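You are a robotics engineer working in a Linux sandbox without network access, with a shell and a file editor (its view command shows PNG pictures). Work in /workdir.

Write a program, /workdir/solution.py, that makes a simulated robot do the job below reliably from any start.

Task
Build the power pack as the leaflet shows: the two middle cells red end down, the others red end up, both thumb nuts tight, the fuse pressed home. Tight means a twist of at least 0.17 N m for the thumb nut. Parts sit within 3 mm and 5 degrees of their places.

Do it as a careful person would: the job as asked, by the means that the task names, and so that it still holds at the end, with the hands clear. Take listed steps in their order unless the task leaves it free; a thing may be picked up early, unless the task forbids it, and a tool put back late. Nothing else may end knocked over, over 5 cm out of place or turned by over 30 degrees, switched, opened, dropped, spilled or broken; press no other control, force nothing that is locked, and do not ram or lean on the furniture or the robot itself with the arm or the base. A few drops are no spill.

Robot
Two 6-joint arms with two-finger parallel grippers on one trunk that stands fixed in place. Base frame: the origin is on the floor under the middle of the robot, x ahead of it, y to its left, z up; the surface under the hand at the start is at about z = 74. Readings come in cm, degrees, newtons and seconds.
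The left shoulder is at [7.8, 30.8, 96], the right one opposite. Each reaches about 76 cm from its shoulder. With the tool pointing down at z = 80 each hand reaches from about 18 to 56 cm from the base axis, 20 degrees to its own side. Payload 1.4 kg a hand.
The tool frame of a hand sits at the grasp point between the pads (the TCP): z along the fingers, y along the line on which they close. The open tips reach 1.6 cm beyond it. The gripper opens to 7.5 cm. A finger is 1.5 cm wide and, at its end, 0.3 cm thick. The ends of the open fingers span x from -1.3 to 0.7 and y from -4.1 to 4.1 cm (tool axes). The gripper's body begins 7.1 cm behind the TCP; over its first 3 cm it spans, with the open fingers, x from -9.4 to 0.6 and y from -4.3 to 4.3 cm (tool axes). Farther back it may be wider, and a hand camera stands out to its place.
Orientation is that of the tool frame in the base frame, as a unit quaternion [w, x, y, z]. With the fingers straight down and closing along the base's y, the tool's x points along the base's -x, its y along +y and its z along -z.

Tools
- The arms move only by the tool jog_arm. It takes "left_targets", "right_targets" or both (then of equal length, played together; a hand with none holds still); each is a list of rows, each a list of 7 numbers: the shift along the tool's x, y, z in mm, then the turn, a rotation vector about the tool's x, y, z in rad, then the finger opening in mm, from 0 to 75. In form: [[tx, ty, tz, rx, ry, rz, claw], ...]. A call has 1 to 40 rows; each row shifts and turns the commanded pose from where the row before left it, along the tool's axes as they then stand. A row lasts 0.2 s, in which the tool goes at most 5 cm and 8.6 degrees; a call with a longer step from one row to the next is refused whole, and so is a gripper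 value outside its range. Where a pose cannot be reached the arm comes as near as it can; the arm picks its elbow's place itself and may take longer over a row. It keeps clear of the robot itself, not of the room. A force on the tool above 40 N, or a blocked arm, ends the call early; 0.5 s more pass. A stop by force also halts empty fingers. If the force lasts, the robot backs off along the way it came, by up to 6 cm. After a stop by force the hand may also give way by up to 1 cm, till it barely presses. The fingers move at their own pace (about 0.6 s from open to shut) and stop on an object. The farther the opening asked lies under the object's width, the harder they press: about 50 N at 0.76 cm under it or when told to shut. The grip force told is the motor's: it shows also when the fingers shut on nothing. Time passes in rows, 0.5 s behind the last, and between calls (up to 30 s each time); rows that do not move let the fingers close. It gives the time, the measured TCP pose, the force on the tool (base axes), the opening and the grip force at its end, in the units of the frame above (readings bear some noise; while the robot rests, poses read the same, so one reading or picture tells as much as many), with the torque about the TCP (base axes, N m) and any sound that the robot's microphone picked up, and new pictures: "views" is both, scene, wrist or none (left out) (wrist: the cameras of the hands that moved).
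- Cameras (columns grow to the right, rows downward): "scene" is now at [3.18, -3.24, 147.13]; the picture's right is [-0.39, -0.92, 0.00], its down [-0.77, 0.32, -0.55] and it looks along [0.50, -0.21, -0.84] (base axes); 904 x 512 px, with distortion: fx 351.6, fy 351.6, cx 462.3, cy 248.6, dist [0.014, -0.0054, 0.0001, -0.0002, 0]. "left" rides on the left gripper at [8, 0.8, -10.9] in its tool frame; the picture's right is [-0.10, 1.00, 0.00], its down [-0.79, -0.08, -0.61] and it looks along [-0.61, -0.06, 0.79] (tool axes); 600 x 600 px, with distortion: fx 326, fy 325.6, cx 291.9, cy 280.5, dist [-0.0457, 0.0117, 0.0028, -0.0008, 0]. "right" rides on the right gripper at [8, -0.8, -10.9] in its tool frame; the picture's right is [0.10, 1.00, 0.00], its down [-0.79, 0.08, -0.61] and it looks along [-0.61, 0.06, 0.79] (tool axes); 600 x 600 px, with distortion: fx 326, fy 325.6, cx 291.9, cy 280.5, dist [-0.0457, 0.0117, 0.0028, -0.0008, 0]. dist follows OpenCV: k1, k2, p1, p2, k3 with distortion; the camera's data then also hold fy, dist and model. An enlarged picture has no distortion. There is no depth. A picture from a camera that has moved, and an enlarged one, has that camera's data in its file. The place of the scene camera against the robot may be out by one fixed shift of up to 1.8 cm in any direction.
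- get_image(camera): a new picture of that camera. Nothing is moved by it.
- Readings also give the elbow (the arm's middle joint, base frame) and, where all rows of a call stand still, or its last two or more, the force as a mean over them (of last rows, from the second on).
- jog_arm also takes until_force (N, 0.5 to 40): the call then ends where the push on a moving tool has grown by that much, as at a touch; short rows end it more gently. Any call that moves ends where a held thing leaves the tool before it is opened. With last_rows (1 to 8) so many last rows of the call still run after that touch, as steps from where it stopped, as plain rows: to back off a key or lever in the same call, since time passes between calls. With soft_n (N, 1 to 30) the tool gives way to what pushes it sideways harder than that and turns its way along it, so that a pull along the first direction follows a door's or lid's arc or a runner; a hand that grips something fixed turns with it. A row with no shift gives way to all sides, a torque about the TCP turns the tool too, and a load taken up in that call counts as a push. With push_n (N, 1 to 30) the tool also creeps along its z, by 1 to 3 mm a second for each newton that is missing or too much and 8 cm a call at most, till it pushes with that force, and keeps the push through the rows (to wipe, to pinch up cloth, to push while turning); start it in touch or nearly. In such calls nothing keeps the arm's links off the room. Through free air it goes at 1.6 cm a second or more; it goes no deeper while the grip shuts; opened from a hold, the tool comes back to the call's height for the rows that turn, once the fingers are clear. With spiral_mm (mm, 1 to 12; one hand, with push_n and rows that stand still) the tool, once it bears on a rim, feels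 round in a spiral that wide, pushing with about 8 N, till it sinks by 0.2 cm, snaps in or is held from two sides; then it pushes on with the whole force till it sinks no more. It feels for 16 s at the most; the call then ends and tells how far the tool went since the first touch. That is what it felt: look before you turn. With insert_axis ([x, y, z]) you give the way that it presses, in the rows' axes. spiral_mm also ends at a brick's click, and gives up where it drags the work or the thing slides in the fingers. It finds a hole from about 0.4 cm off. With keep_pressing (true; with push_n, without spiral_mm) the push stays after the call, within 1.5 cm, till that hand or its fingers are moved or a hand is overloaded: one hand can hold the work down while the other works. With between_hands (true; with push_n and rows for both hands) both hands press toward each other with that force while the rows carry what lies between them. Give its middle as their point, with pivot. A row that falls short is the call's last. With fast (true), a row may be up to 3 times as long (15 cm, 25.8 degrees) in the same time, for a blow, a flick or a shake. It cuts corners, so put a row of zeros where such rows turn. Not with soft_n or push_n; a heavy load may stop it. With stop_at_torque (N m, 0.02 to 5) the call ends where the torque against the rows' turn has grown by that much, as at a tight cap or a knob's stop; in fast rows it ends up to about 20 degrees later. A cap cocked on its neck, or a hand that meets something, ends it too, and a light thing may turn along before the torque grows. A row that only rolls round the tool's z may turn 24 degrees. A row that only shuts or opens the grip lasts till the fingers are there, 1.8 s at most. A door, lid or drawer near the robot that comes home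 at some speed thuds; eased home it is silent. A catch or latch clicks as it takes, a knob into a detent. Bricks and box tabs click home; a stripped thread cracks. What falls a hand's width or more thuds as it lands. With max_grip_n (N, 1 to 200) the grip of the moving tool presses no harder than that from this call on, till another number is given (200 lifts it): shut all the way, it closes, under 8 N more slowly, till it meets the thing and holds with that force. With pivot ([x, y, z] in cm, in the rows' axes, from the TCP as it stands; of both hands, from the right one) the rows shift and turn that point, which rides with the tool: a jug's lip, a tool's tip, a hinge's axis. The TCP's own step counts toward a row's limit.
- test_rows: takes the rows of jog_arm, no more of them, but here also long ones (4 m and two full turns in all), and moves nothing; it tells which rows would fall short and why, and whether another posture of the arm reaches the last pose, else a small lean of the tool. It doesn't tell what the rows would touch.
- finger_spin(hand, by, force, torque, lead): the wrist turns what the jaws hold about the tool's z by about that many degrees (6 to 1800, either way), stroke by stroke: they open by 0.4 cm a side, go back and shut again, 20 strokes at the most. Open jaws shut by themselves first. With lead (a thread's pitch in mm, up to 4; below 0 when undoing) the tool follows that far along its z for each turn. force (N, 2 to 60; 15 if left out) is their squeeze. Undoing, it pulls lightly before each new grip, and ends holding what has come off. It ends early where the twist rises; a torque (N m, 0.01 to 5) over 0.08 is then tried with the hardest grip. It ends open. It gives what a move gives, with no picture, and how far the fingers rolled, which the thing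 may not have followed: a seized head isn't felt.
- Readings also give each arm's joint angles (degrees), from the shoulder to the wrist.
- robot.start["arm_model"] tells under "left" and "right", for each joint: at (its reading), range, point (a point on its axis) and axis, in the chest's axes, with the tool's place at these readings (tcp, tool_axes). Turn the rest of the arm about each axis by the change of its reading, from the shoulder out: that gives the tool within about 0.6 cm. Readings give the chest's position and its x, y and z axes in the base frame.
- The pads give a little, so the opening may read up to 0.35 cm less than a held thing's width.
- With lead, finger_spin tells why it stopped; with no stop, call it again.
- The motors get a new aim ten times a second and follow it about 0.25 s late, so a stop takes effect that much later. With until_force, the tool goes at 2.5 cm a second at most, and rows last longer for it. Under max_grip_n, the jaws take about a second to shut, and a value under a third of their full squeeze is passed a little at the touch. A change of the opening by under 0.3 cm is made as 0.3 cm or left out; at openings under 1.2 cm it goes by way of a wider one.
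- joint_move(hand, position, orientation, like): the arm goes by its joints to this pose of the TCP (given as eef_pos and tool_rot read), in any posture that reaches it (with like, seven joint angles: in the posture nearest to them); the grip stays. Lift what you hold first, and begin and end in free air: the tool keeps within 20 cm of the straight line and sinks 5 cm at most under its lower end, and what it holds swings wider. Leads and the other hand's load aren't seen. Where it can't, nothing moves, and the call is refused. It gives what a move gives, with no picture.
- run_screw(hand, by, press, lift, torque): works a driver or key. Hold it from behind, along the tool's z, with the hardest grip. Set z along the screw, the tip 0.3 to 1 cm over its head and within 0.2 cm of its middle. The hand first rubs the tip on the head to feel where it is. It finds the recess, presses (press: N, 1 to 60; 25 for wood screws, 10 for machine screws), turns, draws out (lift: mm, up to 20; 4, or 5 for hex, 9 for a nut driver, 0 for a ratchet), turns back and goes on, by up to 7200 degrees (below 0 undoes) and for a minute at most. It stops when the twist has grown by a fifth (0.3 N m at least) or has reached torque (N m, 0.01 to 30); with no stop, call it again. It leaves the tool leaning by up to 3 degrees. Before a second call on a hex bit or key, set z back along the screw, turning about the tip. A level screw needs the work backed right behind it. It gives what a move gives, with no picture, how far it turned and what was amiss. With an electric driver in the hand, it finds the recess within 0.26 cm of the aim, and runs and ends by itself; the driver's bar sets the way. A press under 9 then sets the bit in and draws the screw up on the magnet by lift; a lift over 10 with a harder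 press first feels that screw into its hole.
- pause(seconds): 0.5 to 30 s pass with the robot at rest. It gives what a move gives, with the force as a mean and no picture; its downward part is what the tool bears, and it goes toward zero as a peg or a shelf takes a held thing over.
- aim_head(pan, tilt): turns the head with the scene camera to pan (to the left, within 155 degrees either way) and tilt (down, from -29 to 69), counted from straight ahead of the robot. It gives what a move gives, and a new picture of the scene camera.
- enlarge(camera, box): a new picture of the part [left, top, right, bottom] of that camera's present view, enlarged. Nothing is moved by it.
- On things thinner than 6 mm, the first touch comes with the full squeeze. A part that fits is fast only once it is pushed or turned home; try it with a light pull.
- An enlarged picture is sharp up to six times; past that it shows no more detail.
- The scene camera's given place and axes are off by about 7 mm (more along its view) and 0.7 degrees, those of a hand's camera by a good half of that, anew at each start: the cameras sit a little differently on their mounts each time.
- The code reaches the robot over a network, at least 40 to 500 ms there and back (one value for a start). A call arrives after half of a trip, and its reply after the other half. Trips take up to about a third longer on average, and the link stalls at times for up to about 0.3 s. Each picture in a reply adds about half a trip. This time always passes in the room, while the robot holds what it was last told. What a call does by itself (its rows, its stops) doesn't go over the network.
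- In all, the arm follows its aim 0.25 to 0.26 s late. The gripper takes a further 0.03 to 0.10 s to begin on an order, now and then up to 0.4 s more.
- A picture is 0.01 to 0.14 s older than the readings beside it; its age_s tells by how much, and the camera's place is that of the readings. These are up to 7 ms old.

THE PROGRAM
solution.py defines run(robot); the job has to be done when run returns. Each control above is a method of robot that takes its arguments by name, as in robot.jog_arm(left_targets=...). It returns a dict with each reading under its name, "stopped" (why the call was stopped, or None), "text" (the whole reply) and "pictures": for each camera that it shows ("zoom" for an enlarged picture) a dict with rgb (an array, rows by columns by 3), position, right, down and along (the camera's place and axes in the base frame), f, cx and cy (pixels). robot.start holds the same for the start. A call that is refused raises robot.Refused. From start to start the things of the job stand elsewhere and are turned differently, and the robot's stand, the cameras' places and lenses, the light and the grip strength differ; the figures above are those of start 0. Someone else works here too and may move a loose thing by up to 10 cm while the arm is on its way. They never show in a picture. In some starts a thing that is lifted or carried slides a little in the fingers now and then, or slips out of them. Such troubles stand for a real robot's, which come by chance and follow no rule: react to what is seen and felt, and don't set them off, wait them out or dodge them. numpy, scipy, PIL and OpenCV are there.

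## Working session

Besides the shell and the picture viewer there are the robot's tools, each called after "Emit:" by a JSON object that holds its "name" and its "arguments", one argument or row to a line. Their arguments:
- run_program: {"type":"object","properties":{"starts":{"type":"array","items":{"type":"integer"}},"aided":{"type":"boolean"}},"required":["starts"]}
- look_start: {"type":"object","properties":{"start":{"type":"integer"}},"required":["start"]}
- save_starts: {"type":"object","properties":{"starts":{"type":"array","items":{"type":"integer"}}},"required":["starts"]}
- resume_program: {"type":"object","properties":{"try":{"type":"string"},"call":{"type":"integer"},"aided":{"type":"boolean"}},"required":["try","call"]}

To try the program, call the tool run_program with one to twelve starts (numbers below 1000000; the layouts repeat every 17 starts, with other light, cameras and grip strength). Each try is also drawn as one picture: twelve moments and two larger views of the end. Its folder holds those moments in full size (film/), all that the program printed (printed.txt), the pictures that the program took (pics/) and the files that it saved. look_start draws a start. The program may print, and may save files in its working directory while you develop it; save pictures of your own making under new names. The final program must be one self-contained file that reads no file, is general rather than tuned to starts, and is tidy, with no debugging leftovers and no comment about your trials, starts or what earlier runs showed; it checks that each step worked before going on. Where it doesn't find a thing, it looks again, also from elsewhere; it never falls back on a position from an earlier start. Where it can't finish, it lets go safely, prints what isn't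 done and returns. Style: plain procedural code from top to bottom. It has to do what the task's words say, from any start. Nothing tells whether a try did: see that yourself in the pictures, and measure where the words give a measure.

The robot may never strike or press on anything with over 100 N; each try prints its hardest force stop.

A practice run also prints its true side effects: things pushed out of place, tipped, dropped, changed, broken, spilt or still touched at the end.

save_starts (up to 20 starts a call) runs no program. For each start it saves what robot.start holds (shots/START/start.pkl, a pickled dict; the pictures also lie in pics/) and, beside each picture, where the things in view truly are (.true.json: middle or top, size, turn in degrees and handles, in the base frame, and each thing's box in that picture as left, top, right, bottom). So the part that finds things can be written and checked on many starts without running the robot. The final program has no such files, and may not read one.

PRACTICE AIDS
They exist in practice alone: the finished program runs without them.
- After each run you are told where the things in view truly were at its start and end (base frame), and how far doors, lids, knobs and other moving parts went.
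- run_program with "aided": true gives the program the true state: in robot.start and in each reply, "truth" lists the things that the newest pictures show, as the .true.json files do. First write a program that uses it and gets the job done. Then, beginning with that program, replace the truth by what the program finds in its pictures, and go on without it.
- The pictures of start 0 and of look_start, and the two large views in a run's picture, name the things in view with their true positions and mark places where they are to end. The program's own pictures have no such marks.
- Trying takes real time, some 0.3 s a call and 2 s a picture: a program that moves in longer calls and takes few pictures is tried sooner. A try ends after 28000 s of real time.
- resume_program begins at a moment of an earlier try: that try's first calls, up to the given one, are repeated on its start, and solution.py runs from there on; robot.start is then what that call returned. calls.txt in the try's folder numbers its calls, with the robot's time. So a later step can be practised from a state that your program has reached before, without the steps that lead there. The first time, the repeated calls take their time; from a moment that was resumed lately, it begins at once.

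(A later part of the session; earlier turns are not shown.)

```bash
cd /workdir/dev; cat src/i_hand.py src/m_run.py
```

```text
# ----------------------------------------------------------------------------- moving about

def move(arm, path, speed, **options):
    stopped = drive(arm, paced(arm, path, speed), **options)
    need(not stopped, "the %s hand was stopped: %s" % (arm["hand"], stopped))


def glide(arm, T, speed=8.0, **options):
    """Moves the tool along a straight line."""
    path = straight(arm["hand"], tool(arm), T)
    need(path, "a move leaves the %s arm's reach" % arm["hand"])
    move(arm, path, speed, **options)


def fly(bench, arm, q):
    """Goes to these joint angles by a free way. An arm that has been missing its aim takes it afresh."""
    if abs(arm["sag"]).max() > 0.4:
        renew_aim(arm)
    move(arm, route(bench, arm, q), 24)
    if abs(arm["sag"]).max() > 0.4:
        renew_aim(arm)


def park(bench, arm):
    if abs(arm["q"] - park_pose(arm["hand"])).max() > 4:
        fly(bench, arm, park_pose(arm["hand"]))


def travel(bench, arm, T, alone=True):
    """Takes a hand to a pose through free air, by itself unless the other hand is to stay."""
    need(room(arm["hand"], T) > -1, "a place is out of the %s arm's reach" % arm["hand"])
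    if alone:
        park(bench, other_arm(bench, arm))
    fly(bench, arm, inverse(arm["hand"], T))


def lift(arm, height, up=UP, speed=7.0):
    """Lifts the tool along up, by height or as far as the arm reaches."""
    poses = [lifted(tool(arm), share * height, up) for share in (1, 0.85, 0.7, 0.55, 0.4)]
    glide(arm, next((T for T in poses if inverse(arm["hand"], T) is not None), poses[0]), speed)


# ----------------------------------------------------------------------------- close looks

def company(bench, but=()):
    """All known things but these, with the poses of the held ones brought up to date."""
    for arm in bench["arms"]:
        if arm["held"]:
            arm["held"]["pose"] = tool(arm) @ arm["hold"]
    return without(bench["things"], but)


def forget(bench, thing):
    bench["things"] = without(bench["things"], [thing])
    bench["last_seen"][thing["kind"]] = middle_of(thing)


def close_look(bench, arm, things, margin):
    """A picture of these things from a hand, in which the other hand is known to be in the way."""
    company(bench)
    picture = look(arm, np.concatenate([corners_of(shape_of(thing), thing["pose"]) for thing in things]), margin)
    other = other_arm(bench, arm)
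    if np.linalg.norm(tool(other)[:3, 3] - tool(arm)[:3, 3]) < 25:
        picture["own"] += placed(hand_outline(round(other["width"], 1)), inv(picture["frame"]) @ tool(other))
    return picture


def locate(bench, picture, thing, reach):
    """Finds a thing on the table again, within reach of where it was. Tells whether it is there."""
    kind, rest = thing["kind"], company(bench, [thing])
    turns = (0, -7, 7) if KINDS[kind]["period"] or thing["pose"][2, 2] ** 2 < 0.9 else (0,)
    spread = np.maximum(leeway(kind), (1, 1, 0.2, 5, 5, 8) if thing.get("askew") else (1, 1, 0.3, 1.2, 1.2, 1))
    T, score = track(picture, shape_of(thing), thing["pose"], turns, reach, rest, spread, slack=0.2)
    found = [T] * (score > 0.55)
    if kind == "nut" and 0.3 < score < 0.8:  # it may have tipped onto its rim
        found += spot(picture, kind, rest, footprint(corners_of(NUT, T)), least=max(score + 0.12, 0.7))
    thing["pose"] = found[-1] if found else thing["pose"]
    return bool(found)


def find_again(bench, part, picture, reach):
    if not locate(bench, picture, part, reach):
        forget(bench, part)
        raise Trouble("the %s is not where it was" % part["kind"])


def see_hold(bench, arm, picture, margin=0.05):
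    """Measures how a part lies between the fingers. A new pose must fit better than the last by margin.

    Tells whether the part is seen."""
    part, hand = arm["held"], tool(arm)
    shape, T, rest = shape_of(part), hand @ arm["hold"], company(bench, [part])
    others = in_sight(picture, T, 8, rest)
    best = (T, fit(picture, shape, T, hand, (1e-3,) * 6, others, (0.1,))[1] + margin)
    if best[1] < 1:
        best = max(best, fit(picture, shape, T, hand, (0.2, 0.15, 0.2, 1, 2.5, 1), others, (0.4, 0.2)), key=lambda f: f[1])
    if best[1] < 0.75:
        slid, score = track(picture, shape, T, (0, -8, 8, -16, 16), 1.5, rest, (0.5, 0.5, 0.15, 1, 1, 6),
                            hand[:3, :3] @ rx(90), 0.15)
        best = max(best, (slid, score - 0.08), key=lambda f: f[1])
    if best[1] > 0.4:
        arm["hold"] = inv(hand) @ best[0]
    return best[1] > 0.4


def check_hold(bench, arm, picture=None, margin=0.05):
    picture = picture or close_look(bench, arm, [arm["held"]], 1.5)
    need(see_hold(bench, arm, picture, margin), "the %s is not seen between the fingers" % arm["held"]["kind"])


def mounted(bench):
    """The parts that sit on the base."""
    return [thing for thing in bench["things"] if "seat" in thing]


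def set_base(bench, T):
    bench["base"]["pose"] = T
    for thing in mounted(bench):
        thing["pose"] = T @ thing["seat"]


def pack(bench):
    return [bench["base"]] + mounted(bench)


def pack_shape(bench):
    return BASE + [s for thing in mounted(bench) for s in placed(shape_of(thing), thing["seat"])]


def see_pack(bench, picture, reach=0.0):
    """Measures the pose of the base with all that sits on it: afresh within reach, or else with care from the last."""
    T, shape, rest = bench["base"]["pose"], pack_shape(bench), company(bench, pack(bench))
    found, score = fit(picture, shape, T, T @ pose(p=5 * UP), (0.2, 0.2, 0.15, 0.5, 0.5, 0.8) if not reach
                       else (0.6, 0.6, 0.4, 1.5, 1.5, 3), in_sight(picture, T, 11, rest), (max(reach / 4, 0.3), 0.2))
    if score < 0.7 and reach:
        found, score = max((found, score), track(picture, shape, T, (0, -6, 6), reach, rest, (1, 1, 0.4, 1.5, 1.5, 5)),
                           key=lambda f: f[1])
    need(score >= (0.5 if reach else 0.35), "the base is not where it was")
    if score >= 0.5:
        set_base(bench, found)


# ----------------------------------------------------------------------------- picking up and putting down

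def grasp(arm, part, grip, T, up, rise):
    """Comes onto a part along up, to tool pose T, and shuts the fingers on it."""
    for height in (rise, 2.0):
        above = lifted(T, height, up)
        if np.linalg.norm(np.cross(tool(arm)[:3, 3] - above[:3, 3], up)) > 0.25 or height < rise:
            glide(arm, above)
        glide(arm, T, 6, free=False)
        miss = difference(tool(arm), T)
        if (abs(miss[:3]) < (0.25, 0.35, 0.25)).all():
            break
    need((abs(miss[:3]) < (0.6, 0.7, 0.45)).all(), "the fingers do not get round the %s" % part["kind"])
    set_fingers(arm, 0)
    if not -0.45 < arm["width"] - grip["width"] < 0.25:
        set_fingers(arm, grip["width"] + PLAY)
        lift(arm, rise, up)
        raise Trouble("the fingers did not shut on the %s" % part["kind"])
    offset = difference(tool(arm), T) * (1, 0, 1, 0, 1, 0)
    part.update(askew=False, fallen=False)
    arm.update(held=part, grip=grip, hold=nudge(np.eye(4), offset) @ inv(grip["tool"]))


def release(arm, up, rise, play=PLAY):
    """Opens the fingers and draws them off along up."""
    arm["held"] = None
    set_fingers(arm, arm["grip"]["width"] + play)
    lift(arm, rise, up)


def pick_up(bench, part, plan):
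    """Picks up a part as planned, unless a close look at it and at what is next to it shows no room for the fingers."""
    arm, grip, kind = bench["arms"][plan["hand"] == "left"], plan["grip"], part["kind"]
    arm["claw"] = min(grip["width"] + PLAY, 7.5)
    bench["tried"].append(grip)
    travel(bench, arm, lifted(plan["tool"], 3.5, plan["up"]))
    near = [thing for thing in standing(bench, [part] + pack(bench)) if thing["kind"] != "leaflet"
            and gap(hand_at(plan["tool"], arm["claw"]), [body_at(thing["kind"], thing["pose"])]) < 1.5]
    picture = close_look(bench, arm, [part], 3.5)
    find_again(bench, part, picture, 2.0)
    for thing in near:
        locate(bench, picture, thing, 1.2)
    fresh = stance(arm["hand"], kind, part["pose"], grip, obstacles(bench, [part]), near=plan["tool"])
    if not fresh:
        grip["doubt"] += 0.6
        return
    grasp(arm, part, grip, fresh["tool"], fresh["up"], 3.5)
    lift(arm, 4.5 if part["pose"][2, 3] > TABLE + 4 else 3.0)
    check_hold(bench, arm, margin=-0.05)


def put_down(bench, arm, job=None):
    """Sets what a hand holds on a free spot of the table."""
    company(bench)
    part, put = arm["held"], best_rest(bench, arm["held"], arm["hand"], arm["grip"], job)
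    need(put, "there is no place to put the %s down" % part["kind"])
    travel(bench, arm, lifted(put["part"], 2.0) @ inv(arm["hold"]))
    see_hold(bench, arm, close_look(bench, arm, [part], 1.5))
    glide(arm, lifted(put["part"], -0.25) @ inv(arm["hold"]), 4, free=False)
    part["pose"] = pose(put["part"][:3, :3], (tool(arm) @ arm["hold"])[:3, 3])
    release(arm, UP, 3.5)


def drag(bench, part, hand, T, shift):
    """Draws a part out into the open, with the shut fingertips on top of it."""
    arm, before = bench["arms"][hand == "left"], middle_of(part)
    arm["claw"] = 3.0
    travel(bench, arm, lifted(T, 2.5))
    find_again(bench, part, close_look(bench, arm, [part], 3.5), 2.0)
    T = pose(p=(middle_of(part) - before) * (1, 1, 0)) @ T
    set_fingers(arm, 0)
    glide(arm, lifted(T, 0.8))
    glide(arm, lifted(T, -0.2), 3, free=False)
    glide(arm, lifted(pose(p=shift) @ T, -0.2), 3, free=False, press=3)
    lift(arm, 2.5)
    set_fingers(arm, 3.0)
    part["pose"] = pose(p=0.7 * shift) @ part["pose"]
    find_again(bench, part, close_look(bench, arm, [part], 4.5), 0.7 * np.linalg.norm(shift) + 0.5)


def hand_over(bench, giver, place):
    """Passes a part to the other hand, which takes it from another side."""
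    taker, part, take = other_arm(bench, giver), giver["held"], place["take"]
    bench["tried"].append(take)
    travel(bench, giver, place["part"] @ inv(giver["hold"]))
    check_hold(bench, giver)
    taker["claw"] = take["width"] + PLAY
    T = tool(giver) @ giver["hold"] @ place["turn"]
    travel(bench, taker, T @ lifted(take["tool"], 3.5, take["up"]), alone=False)
    picture = close_look(bench, taker, [part], 2.5)
    T, score = track(picture, shape_of(part), T, (0,), 1.5, [], (0.6, 0.6, 0.3, 0.5, 0.5, 0.5), picture["frame"][:3, :3], 0.15)
    need(score > 0.5, "the %s hand does not see the %s that it is to take" % (taker["hand"], part["kind"]))
    grasp(taker, part, take, T @ take["tool"], T[:3, :3] @ take["up"], 3.5)
    release(giver, (tool(giver) @ giver["hold"])[:3, :3] @ giver["grip"]["up"], 4.0)
    park(bench, giver)


# ----------------------------------------------------------------------------- keeping track of the bench

def open_bench(robot, arms):
    """Parks the arms, calibrates them and the head's camera by the base, and finds all things."""
    for arm in arms:
        move(arm, between(arm["q"], park_pose(arm["hand"])), 20)
    picture = prepare(overview(robot))
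    seen = spot(picture, "base", [], table_top(picture), spread=(2, 2, 2, 0.7, 0.7, 8), least=0.6)
    need(seen, "the base is not in sight")
    base = dict(kind="base", pose=calibrate(arms, level(seen[0])))
    bench = dict(robot=robot, arms=arms, base=base, things=[base], head_error=base["pose"] @ inv(seen[0]),
                 last_seen={}, reserved=np.zeros(MAP_SIZE[::-1], np.uint8))
    chart_bench(bench, dict(picture, frame=bench["head_error"] @ picture["frame"]))
    return bench


def missing(bench, kinds):
    return [kind for kind in kinds if lack(bench, kind)]


def lookouts(bench, place, count):
    """Arms and poses of their hands, well clear of everything, from which a place is seen."""
    arm = bench["arms"][int(place[1] > 0)]
    poses = [forward(arm["hand"], q) for q in sighting_poses(arm["hand"], place, count)]
    return [(arm, T) for T in poses if gap(hand_at(T, 7.5), obstacles(bench)) > 2.5]


def go_and_stand(bench, arm, T):
    arm["claw"] = 7.5
    travel(bench, arm, T)


def size_up(bench, part, eye):
    """Looks from another side at a part that was seen from eye alone, to tell how high it lies and that it lies still."""
    place, rest = middle_of(part), company(bench, [part])
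    ray = unit(place - eye)

    def merit(lookout):
        camera = lookout[1] @ lookout[0]["mount"]
        outline = contour(shape_of(part), inv(camera) @ part["pose"], in_sight(dict(frame=camera), part["pose"], 8, rest))[0]
        return len(outline) * min(np.linalg.norm(np.cross(ray, unit(place - camera[:3, 3]))), 0.5)

    views = lookouts(bench, place, 8)
    if views:
        arm, T = max(views, key=merit)
        go_and_stand(bench, arm, T)
        across = unit(np.cross(UP, ray))
        part["pose"], score = track(close_look(bench, arm, [part], 3.0), shape_of(part), part["pose"], (0,), 2.0, rest,
                                    (1.5, 0.1, 0.1, 5, 5, 5), np.c_[ray, across, np.cross(ray, across)], 0.2)
        if score < 0.55:
            forget(bench, part)


def look_for(bench, arm, kinds):
    """Looks from where a hand stands for the missing parts of these kinds."""
    wide, known = hand_picture(arm, 0, 0, np.inf), len(bench["things"])
    find_missing(bench, wide, kinds, 0.78)
    for kind in missing(bench, kinds):
        for place in odd_places(wide, kind, bench["things"], bench["table"])[:lack(bench, kind) + 1]:
            if lack(bench, kind):
                T, score = seek(look(arm, [place], np.ptp(kind_body(kind)["points"]) / 2 + 4), kind, bench["things"], place)
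                bench["things"] += [dict(kind=kind, pose=T)] * (score > 0.65)
    for part in bench["things"][known:]:
        part.update(askew=True, fallen=True)
        size_up(bench, part, wide["frame"][:3, 3])


def hunt(bench, kinds):
    """Looks with the hands' cameras for the missing parts of these kinds: where they were last seen, then all over the table."""
    places = [bench["last_seen"][kind][:2] for kind in kinds if kind in bench["last_seen"]] + [bench["base"]["pose"][:2, 3]]
    for x, y in places + [(30, -3), (30, 3), (50, -8), (50, 8), (34, -30), (34, 28), (55, -35), (55, 25)]:
        for arm, T in lookouts(bench, np.array([x, y, TABLE]), 2) if missing(bench, kinds) else ():
            if missing(bench, kinds):
                go_and_stand(bench, arm, T)
                look_for(bench, arm, kinds)
    bench["last_seen"].clear()


def survey(bench):
    """Looks from the head whether all is where it was, and forgets the parts that are not."""
    picture = prepare(overview(bench["robot"]))
    picture["frame"] = bench["head_error"] @ picture["frame"]
    shape, rest, T = pack_shape(bench), company(bench, pack(bench)), bench["base"]["pose"]
    found, score = track(picture, shape, T, (0,), 1.0, rest, (1, 1, 0.3, 0.5, 0.5, 3))
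    if score < 0.6:
        found, score = max((found, score), track(picture, shape, T, range(-45, 46, 9), 11, [], (1, 1, 0.3, 0.5, 0.5, 5), slack=0.4),
                           key=lambda f: f[1])
    if score > 0.45 and np.linalg.norm(found - T) > 0.6:
        set_base(bench, level(found))
    for thing in standing(bench, pack(bench)):
        if thing["kind"] in COUNTS:
            hidden = len(contour(shape_of(thing), inv(picture["frame"]) @ thing["pose"],
                                 in_sight(picture, thing["pose"], 8, company(bench, [thing])))[0]) < 30
            seen = dict(thing)
            if not locate(dict(bench, things=company(bench, [thing])), picture, seen, 1.0) and not hidden:
                forget(bench, thing)
            elif np.linalg.norm((middle_of(seen) - middle_of(thing))[:2]) > 0.8:
                thing.update(seen)
    find_missing(bench, picture, FIXTURES)


def clear_hands(bench):
    """Notes what has slipped out of the fingers, lifts the hands off the work and parks them."""
    company(bench)
    for arm in bench["arms"]:
        set_fingers(arm, arm["claw"])
        if has_lost(arm):
            forget(bench, arm["held"])
            arm["held"] = None
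        if not arm["held"] and arm["claw"] == 0:
            set_fingers(arm, arm["width"] + 1.0)
        if tool(arm)[2, 3] < TABLE + 16:
            T = forward(arm["hand"], raised(arm["hand"], arm["q"], tool(arm)[2, 3] + 6))
            drive(arm, paced(arm, straight(arm["hand"], tool(arm), T) or [inverse(arm["hand"], T)], 6))
    for arm in bench["arms"]:
        renew_aim(arm)
        park(bench, arm)


def persist(bench, action, *details):
    """Does a piece of the work. After trouble, it takes stock and tries again, and shuns the grips that have failed.

    Tells whether it is done."""
    for grip in itertools.chain(*GRIPS.values()):
        grip["doubt"] = 0.0
    for attempt in range(7):
        bench["tried"] = []
        try:
            if attempt:
                clear_hands(bench)
                survey(bench)
                lost = [kind for kind in PARTS if kind in bench["last_seen"]]
                if holder(bench) and (attempt > 1 or lost):
                    put_down(bench, holder(bench))
                hunt(bench, lost)
            action(bench, *details)
            return True
        except (Trouble, bench["robot"].Refused) as trouble:
            print("Trouble:", trouble)
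            for grip in bench["tried"]:
                grip["doubt"] += 0.6
    return False


def let_go(bench):
    """Puts down what is still held, and takes the hands away from the work."""
    for _ in range(3):
        try:
            clear_hands(bench)
            if not holder(bench):
                return
            put_down(bench, holder(bench))
        except (Trouble, bench["robot"].Refused) as trouble:
            print("Trouble:", trouble)


# ----------------------------------------------------------------------------- the job

def run(robot):
    arms, bench = [make_arm(robot, hand) for hand in ("right", "left")], None
    work = [("set up the base", ready_base, ())]
    for step in STEPS:
        work.append(("fit the " + step["name"], seat_part, (step,)))
        work += [("tighten the " + step["name"], tighten, (step,))] * (step["kind"] == "nut")
    for _ in range(3):
        try:
            bench = bench or open_bench(robot, arms)
        except Trouble as trouble:
            print("Trouble:", trouble)
    while bench and work and persist(bench, work[0][1], *work[0][2]):
        work.pop(0)
    if bench:
        let_go(bench)
    print("Not done: " + ", ".join(name for name, _, _ in work) if work else "The pack is built.")
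```

```bash
cd /workdir/dev; cat src/j_build.py src/k_nut.py
```

```text
# ----------------------------------------------------------------------------- the leaflet's steps
# For each part: its seat on the base, how far above that it first touches, how high it is brought in,
# and for a close fit, how far from its middle that fit lies. A nut's seat is where its thread begins to bite.

def make_step(name, kind, at, entry, rise, span=None, R=None):
    return dict(name=name, kind=kind, seat=pose(R, at), entry=entry, rise=rise, span=span)


STEPS = [make_step("middle cell %d" % (k + 1), "cell", (*at, 7.75), 1.35, 7.5, R=OVERTURNED) for k, at in enumerate(SOCKETS[:2])]
STEPS += [make_step("outer cell %d" % (k + 1), "cell", (*at, 1.25), 1.35, 7.5) for k, at in enumerate(SOCKETS[2:])]
STEPS += [make_step("spacer frame", "frame", (0, 0, 6.22), 3.65, 5.2, POST),
          make_step("wide cap", "wide cap", (-COLUMN / 2, 0, 7.1), 0.65, 3.8, 3),
          make_step("narrow cap", "narrow cap", (COLUMN, 0, 7.1), 0.65, 3.8, 3),
          make_step("board", "board", (0, 0, 7.05), 2.85, 4.4, POST)]
STEPS += [make_step("thumb nut %d" % (k + 1), "nut", (*at, 9.25), 0.62, 2.9, 0.1) for k, at in enumerate(POSTS)]
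STEPS += [make_step("fuse", "fuse", (0, 0, 8.85), 1.07, 3.4, 1.3)]
SHIFTS = [(0, 0)] * 2 + [r * rz(turn)[:2, 0] for r in (0.08, 0.15) for turn in (0, 180, 90, 270, 45, 225)]


def loose(bench, kind):
    return [thing for thing in standing(bench) if thing["kind"] == kind and "seat" not in thing]


def holder(bench):
    """The arm that holds something, or None."""
    return next((arm for arm in bench["arms"] if arm["held"]), None)


def strays(bench):
    """The loose parts that lie on the base or lean over it."""
    back, size = inv(bench["base"]["pose"]), BASE[0]["corners"].max(0)[:2] - 0.3
    return [part for part in standing(bench, pack(bench))
            if part.get("askew") and (abs(body_at(part["kind"], back @ part["pose"])["points"][:, :2]) < size).all(1).any()]


def take(bench, parts, job):
    """Picks up the handiest of these parts, a fallen one first, or draws it into the open if it is hemmed in."""
    picks = [(best_pick(part["kind"], part["pose"], obstacles(bench, [part]), job if job["kind"] == part["kind"] else None), part)
             for part in parts]
    plan, part = min(picks, key=lambda pick: pick[0]["total"] - 20 * pick[1].get("fallen", 0) if pick[0] else np.inf)
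    kind, cost = part["kind"], plan["cost"] if plan else np.inf
    easing = cost > (4 if kind in ("nut", "board") else 2.3) and kind != "cell" and plan_drag(bench, part, cost - 1.2)
    need(plan or easing, "no %s can be picked up" % kind)
    if easing:
        drag(bench, part, *easing)
    else:
        pick_up(bench, part, plan)


def fetch(bench, step):
    """Gets a part for a step into a grip from which it can be seated. Gives the arm and its seating."""
    kind = step["kind"]
    if not holder(bench) and not loose(bench, kind):
        hunt(bench, [kind])
    job = make_job(bench, kind, bench["base"]["pose"] @ step["seat"], step["rise"], strays(bench))
    need(job["seatings"], "no hand can reach the place of the %s" % step["name"])
    for _ in range(10):
        arm = holder(bench)
        wanted = arm and arm["held"]["kind"] == kind and not strays(bench)
        way = wanted and onward(job, arm["hand"], arm["grip"])
        if way and "meeting" in way:
            hand_over(bench, arm, way["meeting"])
        elif way:
            return arm, way
        elif arm:
            put_down(bench, arm, job if wanted else None)
        else:
            need(strays(bench) or loose(bench, kind), "no %s is to be found" % kind)
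            take(bench, strays(bench) or loose(bench, kind), job)
    raise Trouble("the %s does not get into a grip that fits its place" % kind)


def height_over(bench, arm, seat):
    return (inv(bench["base"]["pose"]) @ tool(arm) @ arm["hold"])[2, 3] - seat[2, 3]


def over(bench, arm, seat, height, shift=(0, 0)):
    """The tool's pose that has the held part at this height over its seat."""
    return bench["base"]["pose"] @ pose(p=(*shift, height)) @ seat @ inv(arm["hold"])


def sight(bench, arm, reach=0.0):
    """Measures the held part and the pack in one picture."""
    picture = close_look(bench, arm, [arm["held"], bench["base"]], 0.5 + reach)
    check_hold(bench, arm, picture)
    see_pack(bench, picture, reach)


def bring(bench, arm, step, seating):
    """Brings the held part over its seat, looking past it at the pack on the way. Gives the seat that suits the grip."""
    seat = min(likenesses(step["kind"], step["seat"], 5),
               key=lambda A: np.linalg.norm(difference(bench["base"]["pose"] @ A, seating["part"])[3:]))
    aside = 8 if step["kind"] in ("frame", "wide cap", "board") else 0
    views = [over(bench, arm, seat, step["rise"]) @ pose(p=(0, y, 0)) for y in (-aside, aside)]
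    travel(bench, arm, max(views, key=lambda T: room(arm["hand"], T) - 0.01 * T[0, 3]))
    sight(bench, arm, 2.0)
    need(gap(hand_at(over(bench, arm, seat, 0), arm["width"] + 0.4), obstacles(bench)) > -0.1,
         "the %s has slid too far in the fingers" % step["kind"])
    glide(arm, over(bench, arm, seat, step["rise"]))
    return seat


def enter(bench, arm, step, seat, shift):
    """Lines the held part up just over where it first touches, and lowers it a little. Tells whether it went in."""
    entry = step["entry"]
    if step["span"]:
        hover(arm, over(bench, arm, seat, entry, shift), 0.6)
        for tries in range(7):
            sight(bench, arm)
            goal = over(bench, arm, seat, entry, shift) @ arm["hold"]
            if not trim(arm, goal, step["span"], 0.055 + 0.008 * tries):
                break
        dip(arm, goal, 0.8)
    else:
        glide(arm, over(bench, arm, seat, entry + 0.5, shift))
        sight(bench, arm)
        glide(arm, over(bench, arm, seat, entry - 0.7, shift), 3, free=False)
    return height_over(bench, arm, seat) < entry - 0.27


def sink(bench, arm, seat):
    """Lowers a part that has gone in, stage by stage. Tells whether it got down to its seat."""
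    start = height_over(bench, arm, seat)
    for height in np.linspace(start, -0.25, max(int(start / 1.1), 0) + 2)[1:]:
        glide(arm, over(bench, arm, seat, height), 3, free=False)
        if height_over(bench, arm, seat) > height + 0.55:
            return False
    return True


def push_home(bench, arm, seat):
    """Pushes the fuse in, ever harder once its blades have found the slot. Tells whether they have."""
    goal = inverse(arm["hand"], lifted(tool(arm), -height_over(bench, arm, seat)))
    for force in (2, 10, 18, 27):
        drive(arm, between(arm["q"], goal, 4), free=False, press=force)
        if height_over(bench, arm, seat) > 0.85:
            break
    drive(arm, [arm["q"]], free=False)
    return height_over(bench, arm, seat) < 0.85


def tamp(bench, arm, part, T, force):
    """Presses with the shut fingertips on the middle of a part that sits too high, at T."""
    corners = corners_of(shape_of(part), T)
    tips = tips_on(tool(arm)[:3, :3], np.r_[T[:2, 3], corners[:, 2].max()])
    opening = arm["claw"]
    set_fingers(arm, 0)
    glide(arm, lifted(tips, 1.2))
    for share in (0, 0.35, 0.7, 1):
        drive(arm, between(arm["q"], inverse(arm["hand"], lifted(tips, -0.4)), 4), free=False, press=share * force)
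    drive(arm, [arm["q"]], free=False)
    lift(arm, 3.0)
    set_fingers(arm, opening)


def seat_error(bench, arm, part):
    """How far a part on the pack lies from its seat: along the base's axes in cm, and its tilt in degrees."""
    picture = close_look(bench, arm, [bench["base"], part], 1.0)
    see_pack(bench, picture, 1.0)
    T, score = track(picture, shape_of(part), part["pose"], (0,), 0.8, company(bench, [part]), (0.5, 0.5, 0.5, 3, 3, 5), slack=0.15)
    if score < 0.4:
        forget(bench, part)
        raise Trouble("the %s is not seen in its place" % part["kind"])
    tilt = np.degrees(np.linalg.norm(np.cross(T[:3, 2], part["pose"][:3, 2])))
    return (inv(bench["base"]["pose"]) @ T)[:3, 3] - part["seat"][:3, 3], tilt, T


def place_part(bench, step):
    """Fetches a step's part, puts it in its place and lets go."""
    arm, seating = fetch(bench, step)
    part, seat = arm["held"], bring(bench, arm, step, seating)
    arm["snap_heard"] = False
    for shift in SHIFTS:
        entered = enter(bench, arm, step, seat, shift)
        if push_home(bench, arm, seat) if step["kind"] == "fuse" else entered and sink(bench, arm, seat):
            break
        lift(arm, max(step["entry"] + 0.6 - height_over(bench, arm, seat), 0.8), speed=4)
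    else:
        raise Trouble("the %s does not go into its place" % step["name"])
    part.update(seat=seat, step=step["name"])
    set_base(bench, bench["base"]["pose"])
    release(arm, UP, 4.0, 1.0)
    return arm


def part_of(bench, step):
    """The part that has been put in the place of a step, or None."""
    return next((thing for thing in mounted(bench) if thing["step"] == step["name"]), None)


def note_fallen_in(bench, step):
    """Takes a part that has fallen right into the place of a step for the part of that step."""
    for part, seat in itertools.product(loose(bench, step["kind"]), likenesses(step["kind"], step["seat"], 5)):
        off = difference(bench["base"]["pose"] @ seat, part["pose"])
        if part.get("fallen") and (abs(off) < (0.6, 0.6, 1.2, 0.15, 0.15, 0.1)).all() and not part_of(bench, step):
            part.update(seat=seat, step=step["name"], fallen=False, pose=bench["base"]["pose"] @ seat)


def stand_over(bench, step):
    """Brings a hand over the part that is in the place of a step. Gives the arm."""
    part = part_of(bench, step)
    seatings = make_job(bench, step["kind"], part["pose"], min(step["rise"], 4.0), [part])["seatings"]
    need(seatings, "no hand can reach the place of the %s" % step["name"])
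    arm = bench["arms"][seatings[0]["hand"] == "left"]
    arm.update(claw=seatings[0]["grip"]["width"] + 1.0, snap_heard=False)
    travel(bench, arm, lifted(seatings[0]["tool"], min(step["rise"], 4.0)))
    return arm


def seat_part(bench, step):
    """Puts a step's part in its place unless it is there, and looks whether it sits right."""
    note_fallen_in(bench, step)
    arm = stand_over(bench, step) if part_of(bench, step) else place_part(bench, step)
    part = part_of(bench, step)
    shift, tilt, T = seat_error(bench, arm, part)
    slack, is_fuse = 0.55 if step["kind"] == "cell" else 0.3, step["kind"] == "fuse"
    if (shift[2] > slack or is_fuse and not arm["snap_heard"]) and np.hypot(*shift[:2]) < slack and step["kind"] != "nut":
        tamp(bench, arm, part, T, 27 if is_fuse else 5)
        shift, tilt, T = seat_error(bench, arm, part)
    if np.hypot(*shift[:2]) > slack + 0.05 or shift[2] > slack + 0.1 or tilt > 6:
        del part["seat"]
        part.update(pose=T, askew=True)
        raise Trouble("the %s does not sit right" % step["name"])


# ----------------------------------------------------------------------------- screwing a nut down
# The pack stands loose on the table. While a nut is wrung tight, the hand bears down on it, or the pack would turn along.

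PITCH, NUT_HOME, SNUG, TIGHT = 0.1, 8.65, 0.125, 0.28


def on_nut(nut, turn, height=0.0):
    """The tool's pose on a nut that sits on its rod, turned clockwise by turn."""
    return nut["pose"] @ pose(pointing(-turn), (0, 0, 0.62 + TIP + height))


def stroke_ends(bench, hand, nut):
    """The first and the last turn of the longest stroke that a hand can make round a nut."""
    around, poses = obstacles(bench, pack(bench)), {turn: on_nut(nut, turn) for turn in range(0, 360, 4)}
    rolls = sorted((inverse(hand, T)[5], turn) for turn, T in poses.items()
                   if min(room(hand, lifted(T, z)) for z in (0, 2.5)) > 6 and gap(hand_at(T, 4), around) > 1)
    rolls = np.reshape(rolls, (-1, 2))
    turns = max(np.split(rolls[:, 1], np.flatnonzero(np.diff(rolls[:, 0]) > 9) + 1), key=len)
    return turns[:1].sum() + np.array([0, 4 * max(len(turns) - 1, 0)])


def swing(arm, nut, turns, heights=(0,), press=0.0):
    """Rolls the hand round a nut from one turn to another, through a series of heights.

    While it presses on the nut it goes slowly, so as not to drag the pack about."""
    n = int(abs(turns[1] - turns[0]) / (7.2 if press else 15)) + 3
    pace = np.minimum(1, np.minimum(np.arange(n) + 1, np.arange(n)[::-1] + 0.7) / 2.5)
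    path = [inverse(arm["hand"], on_nut(nut, np.interp(s, (0, 1), turns), np.interp(s, np.linspace(0, 1, len(heights)), heights)))
            for s in np.cumsum(pace) / pace.sum()]
    need(all(q is not None for q in path), "the nut is out of the %s arm's reach" % arm["hand"])
    stopped = drive(arm, path, fast=not press, free=not press, press=press)
    need(not stopped, "the hand on the nut was stopped: %s" % stopped)


def turn_of(arm, nut, ends):
    """How far round a nut the hand stands, counted like the ends of its stroke."""
    R = (inv(on_nut(nut, ends.mean())) @ tool(arm))[:3, :3]
    return ends.mean() + np.degrees(np.arctan2(R[1, 0], R[0, 0]))


def see_nut(bench, arm, nut, swung=0):
    """Measures the pose of the pack, which may have swung round the nut by so many degrees, and the nut's height on its rod."""
    picture, shape = close_look(bench, arm, [bench["base"], nut], 0.7), pack_shape(bench)
    fits, others = [], in_sight(picture, nut["pose"], 15, company(bench, pack(bench)))
    for turn in range(0, int(swung), 7):
        T = nut["pose"] @ pose(rz(-turn)) @ inv(nut["pose"]) @ bench["base"]["pose"]
        fits.append(fit(picture, shape, T, nut["pose"], (0.4, 0.4, 0.15, 0.5, 0.5, 4), others))
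        if fits[-1][1] > 0.62:
            break
    if fits:
        set_base(bench, max(fits, key=lambda f: f[1])[0])
    see_pack(bench, picture, 1.5)
    others = in_sight(picture, nut["pose"], 2, company(bench, [nut]))
    starts = [lifted(nut["pose"], NUT_HOME + height - nut["seat"][2, 3]) for height in (0.05, 0.3, 0.55)]
    T, score = max((fit(picture, NUT, A, A, (0.05, 0.05, 0.2, 0.5, 0.5, 0.5), others, (0.2,)) for A in starts), key=lambda f: f[1])
    need(score > 0.4, "the nut is not seen on its rod")
    nut.update(seat=lifted(nut["seat"], T[2, 3] - nut["pose"][2, 3]), pose=lifted(nut["pose"], T[2, 3] - nut["pose"][2, 3]))


def is_tight(twists):
    """Whether the twists that were felt since a nut got snug show it to be tight."""
    return len(twists) > 2 and np.mean(twists[-2:]) > TIGHT or len(twists) > 9 and np.mean(twists[-6:]) > TIGHT - 0.06


def screw_on(arm, nut, ends):
    """Turns the gripped nut to the end of the stroke, or till it is tight: the nearer to its seat, the shorter the steps."""
    turn, twists, press = ends[0], nut["twists"], 6
    while turn < ends[1] and not is_tight(twists) and len(twists) < 13 and arm["width"] > 1.9:
        while twists and press < 26:
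            press += 10
            swing(arm, nut, (turn, turn), press=press)
        left = nut["seat"][2, 3] - NUT_HOME - PITCH * (turn - ends[0]) / 360
        last, turn = turn, min(turn + (4 if twists else max(30, 360 * (left - 0.2) / PITCH)), ends[1])
        swing(arm, nut, (last, turn), press=press)
        twists.append(arm["reply"][arm["hand"] + "_ft_torque"][2])
        if np.mean(twists[-3:]) < SNUG:
            twists.clear()
            press = 6


def tighten(bench, step):
    """Screws a step's nut down till it is tight, and looks whether it is down."""
    if not part_of(bench, step):
        seat_part(bench, step)
    nut = part_of(bench, step)
    nut["twists"] = nut.get("twists", [])[-3:]
    arm = max(bench["arms"], key=lambda a: np.ptp(stroke_ends(bench, a["hand"], nut)) - np.linalg.norm(tool(a) - nut["pose"]))
    ends, arm["claw"] = stroke_ends(bench, arm["hand"], nut), 3.9
    need(np.ptp(ends) > 40, "no hand has room to turn the nut")
    travel(bench, arm, on_nut(nut, ends[0], 2.5))
    see_nut(bench, arm, nut)
    for _ in range(int(3600 / np.ptp(ends)) + 4):
        if is_tight(nut["twists"]) or len(nut["twists"]) > 12:
            break
        ends = stroke_ends(bench, arm["hand"], nut)
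        for _ in range(2):
            miss = difference(tool(arm), on_nut(nut, ends[0]))
            if np.linalg.norm(miss[:3]) > 0.27 or abs(miss[5]) > 0.1:
                swing(arm, nut, (turn_of(arm, nut, ends), ends[0]), (max(miss[2], 0.6), 0.5, 0))
        set_fingers(arm, 0)
        need(arm["width"] > 1.9, "the fingers did not shut on the nut")
        try:
            screw_on(arm, nut, ends)
        finally:
            drive(arm, [arm["q"]], 1, free=False)
            arm["claw"] = 3.9
        turn = turn_of(arm, nut, ends)
        swing(arm, nut, (turn, ends[0]), (0.2, 0.5, 0.5, 0.5, 0.5, 0))
        see_nut(bench, arm, nut, turn - ends[0] + 8)
    lift(arm, 2.5)
    need(is_tight(nut["twists"]), "the nut does not get tight")
    need(nut["seat"][2, 3] < NUT_HOME + 0.25, "the nut has jammed before it is down")
```

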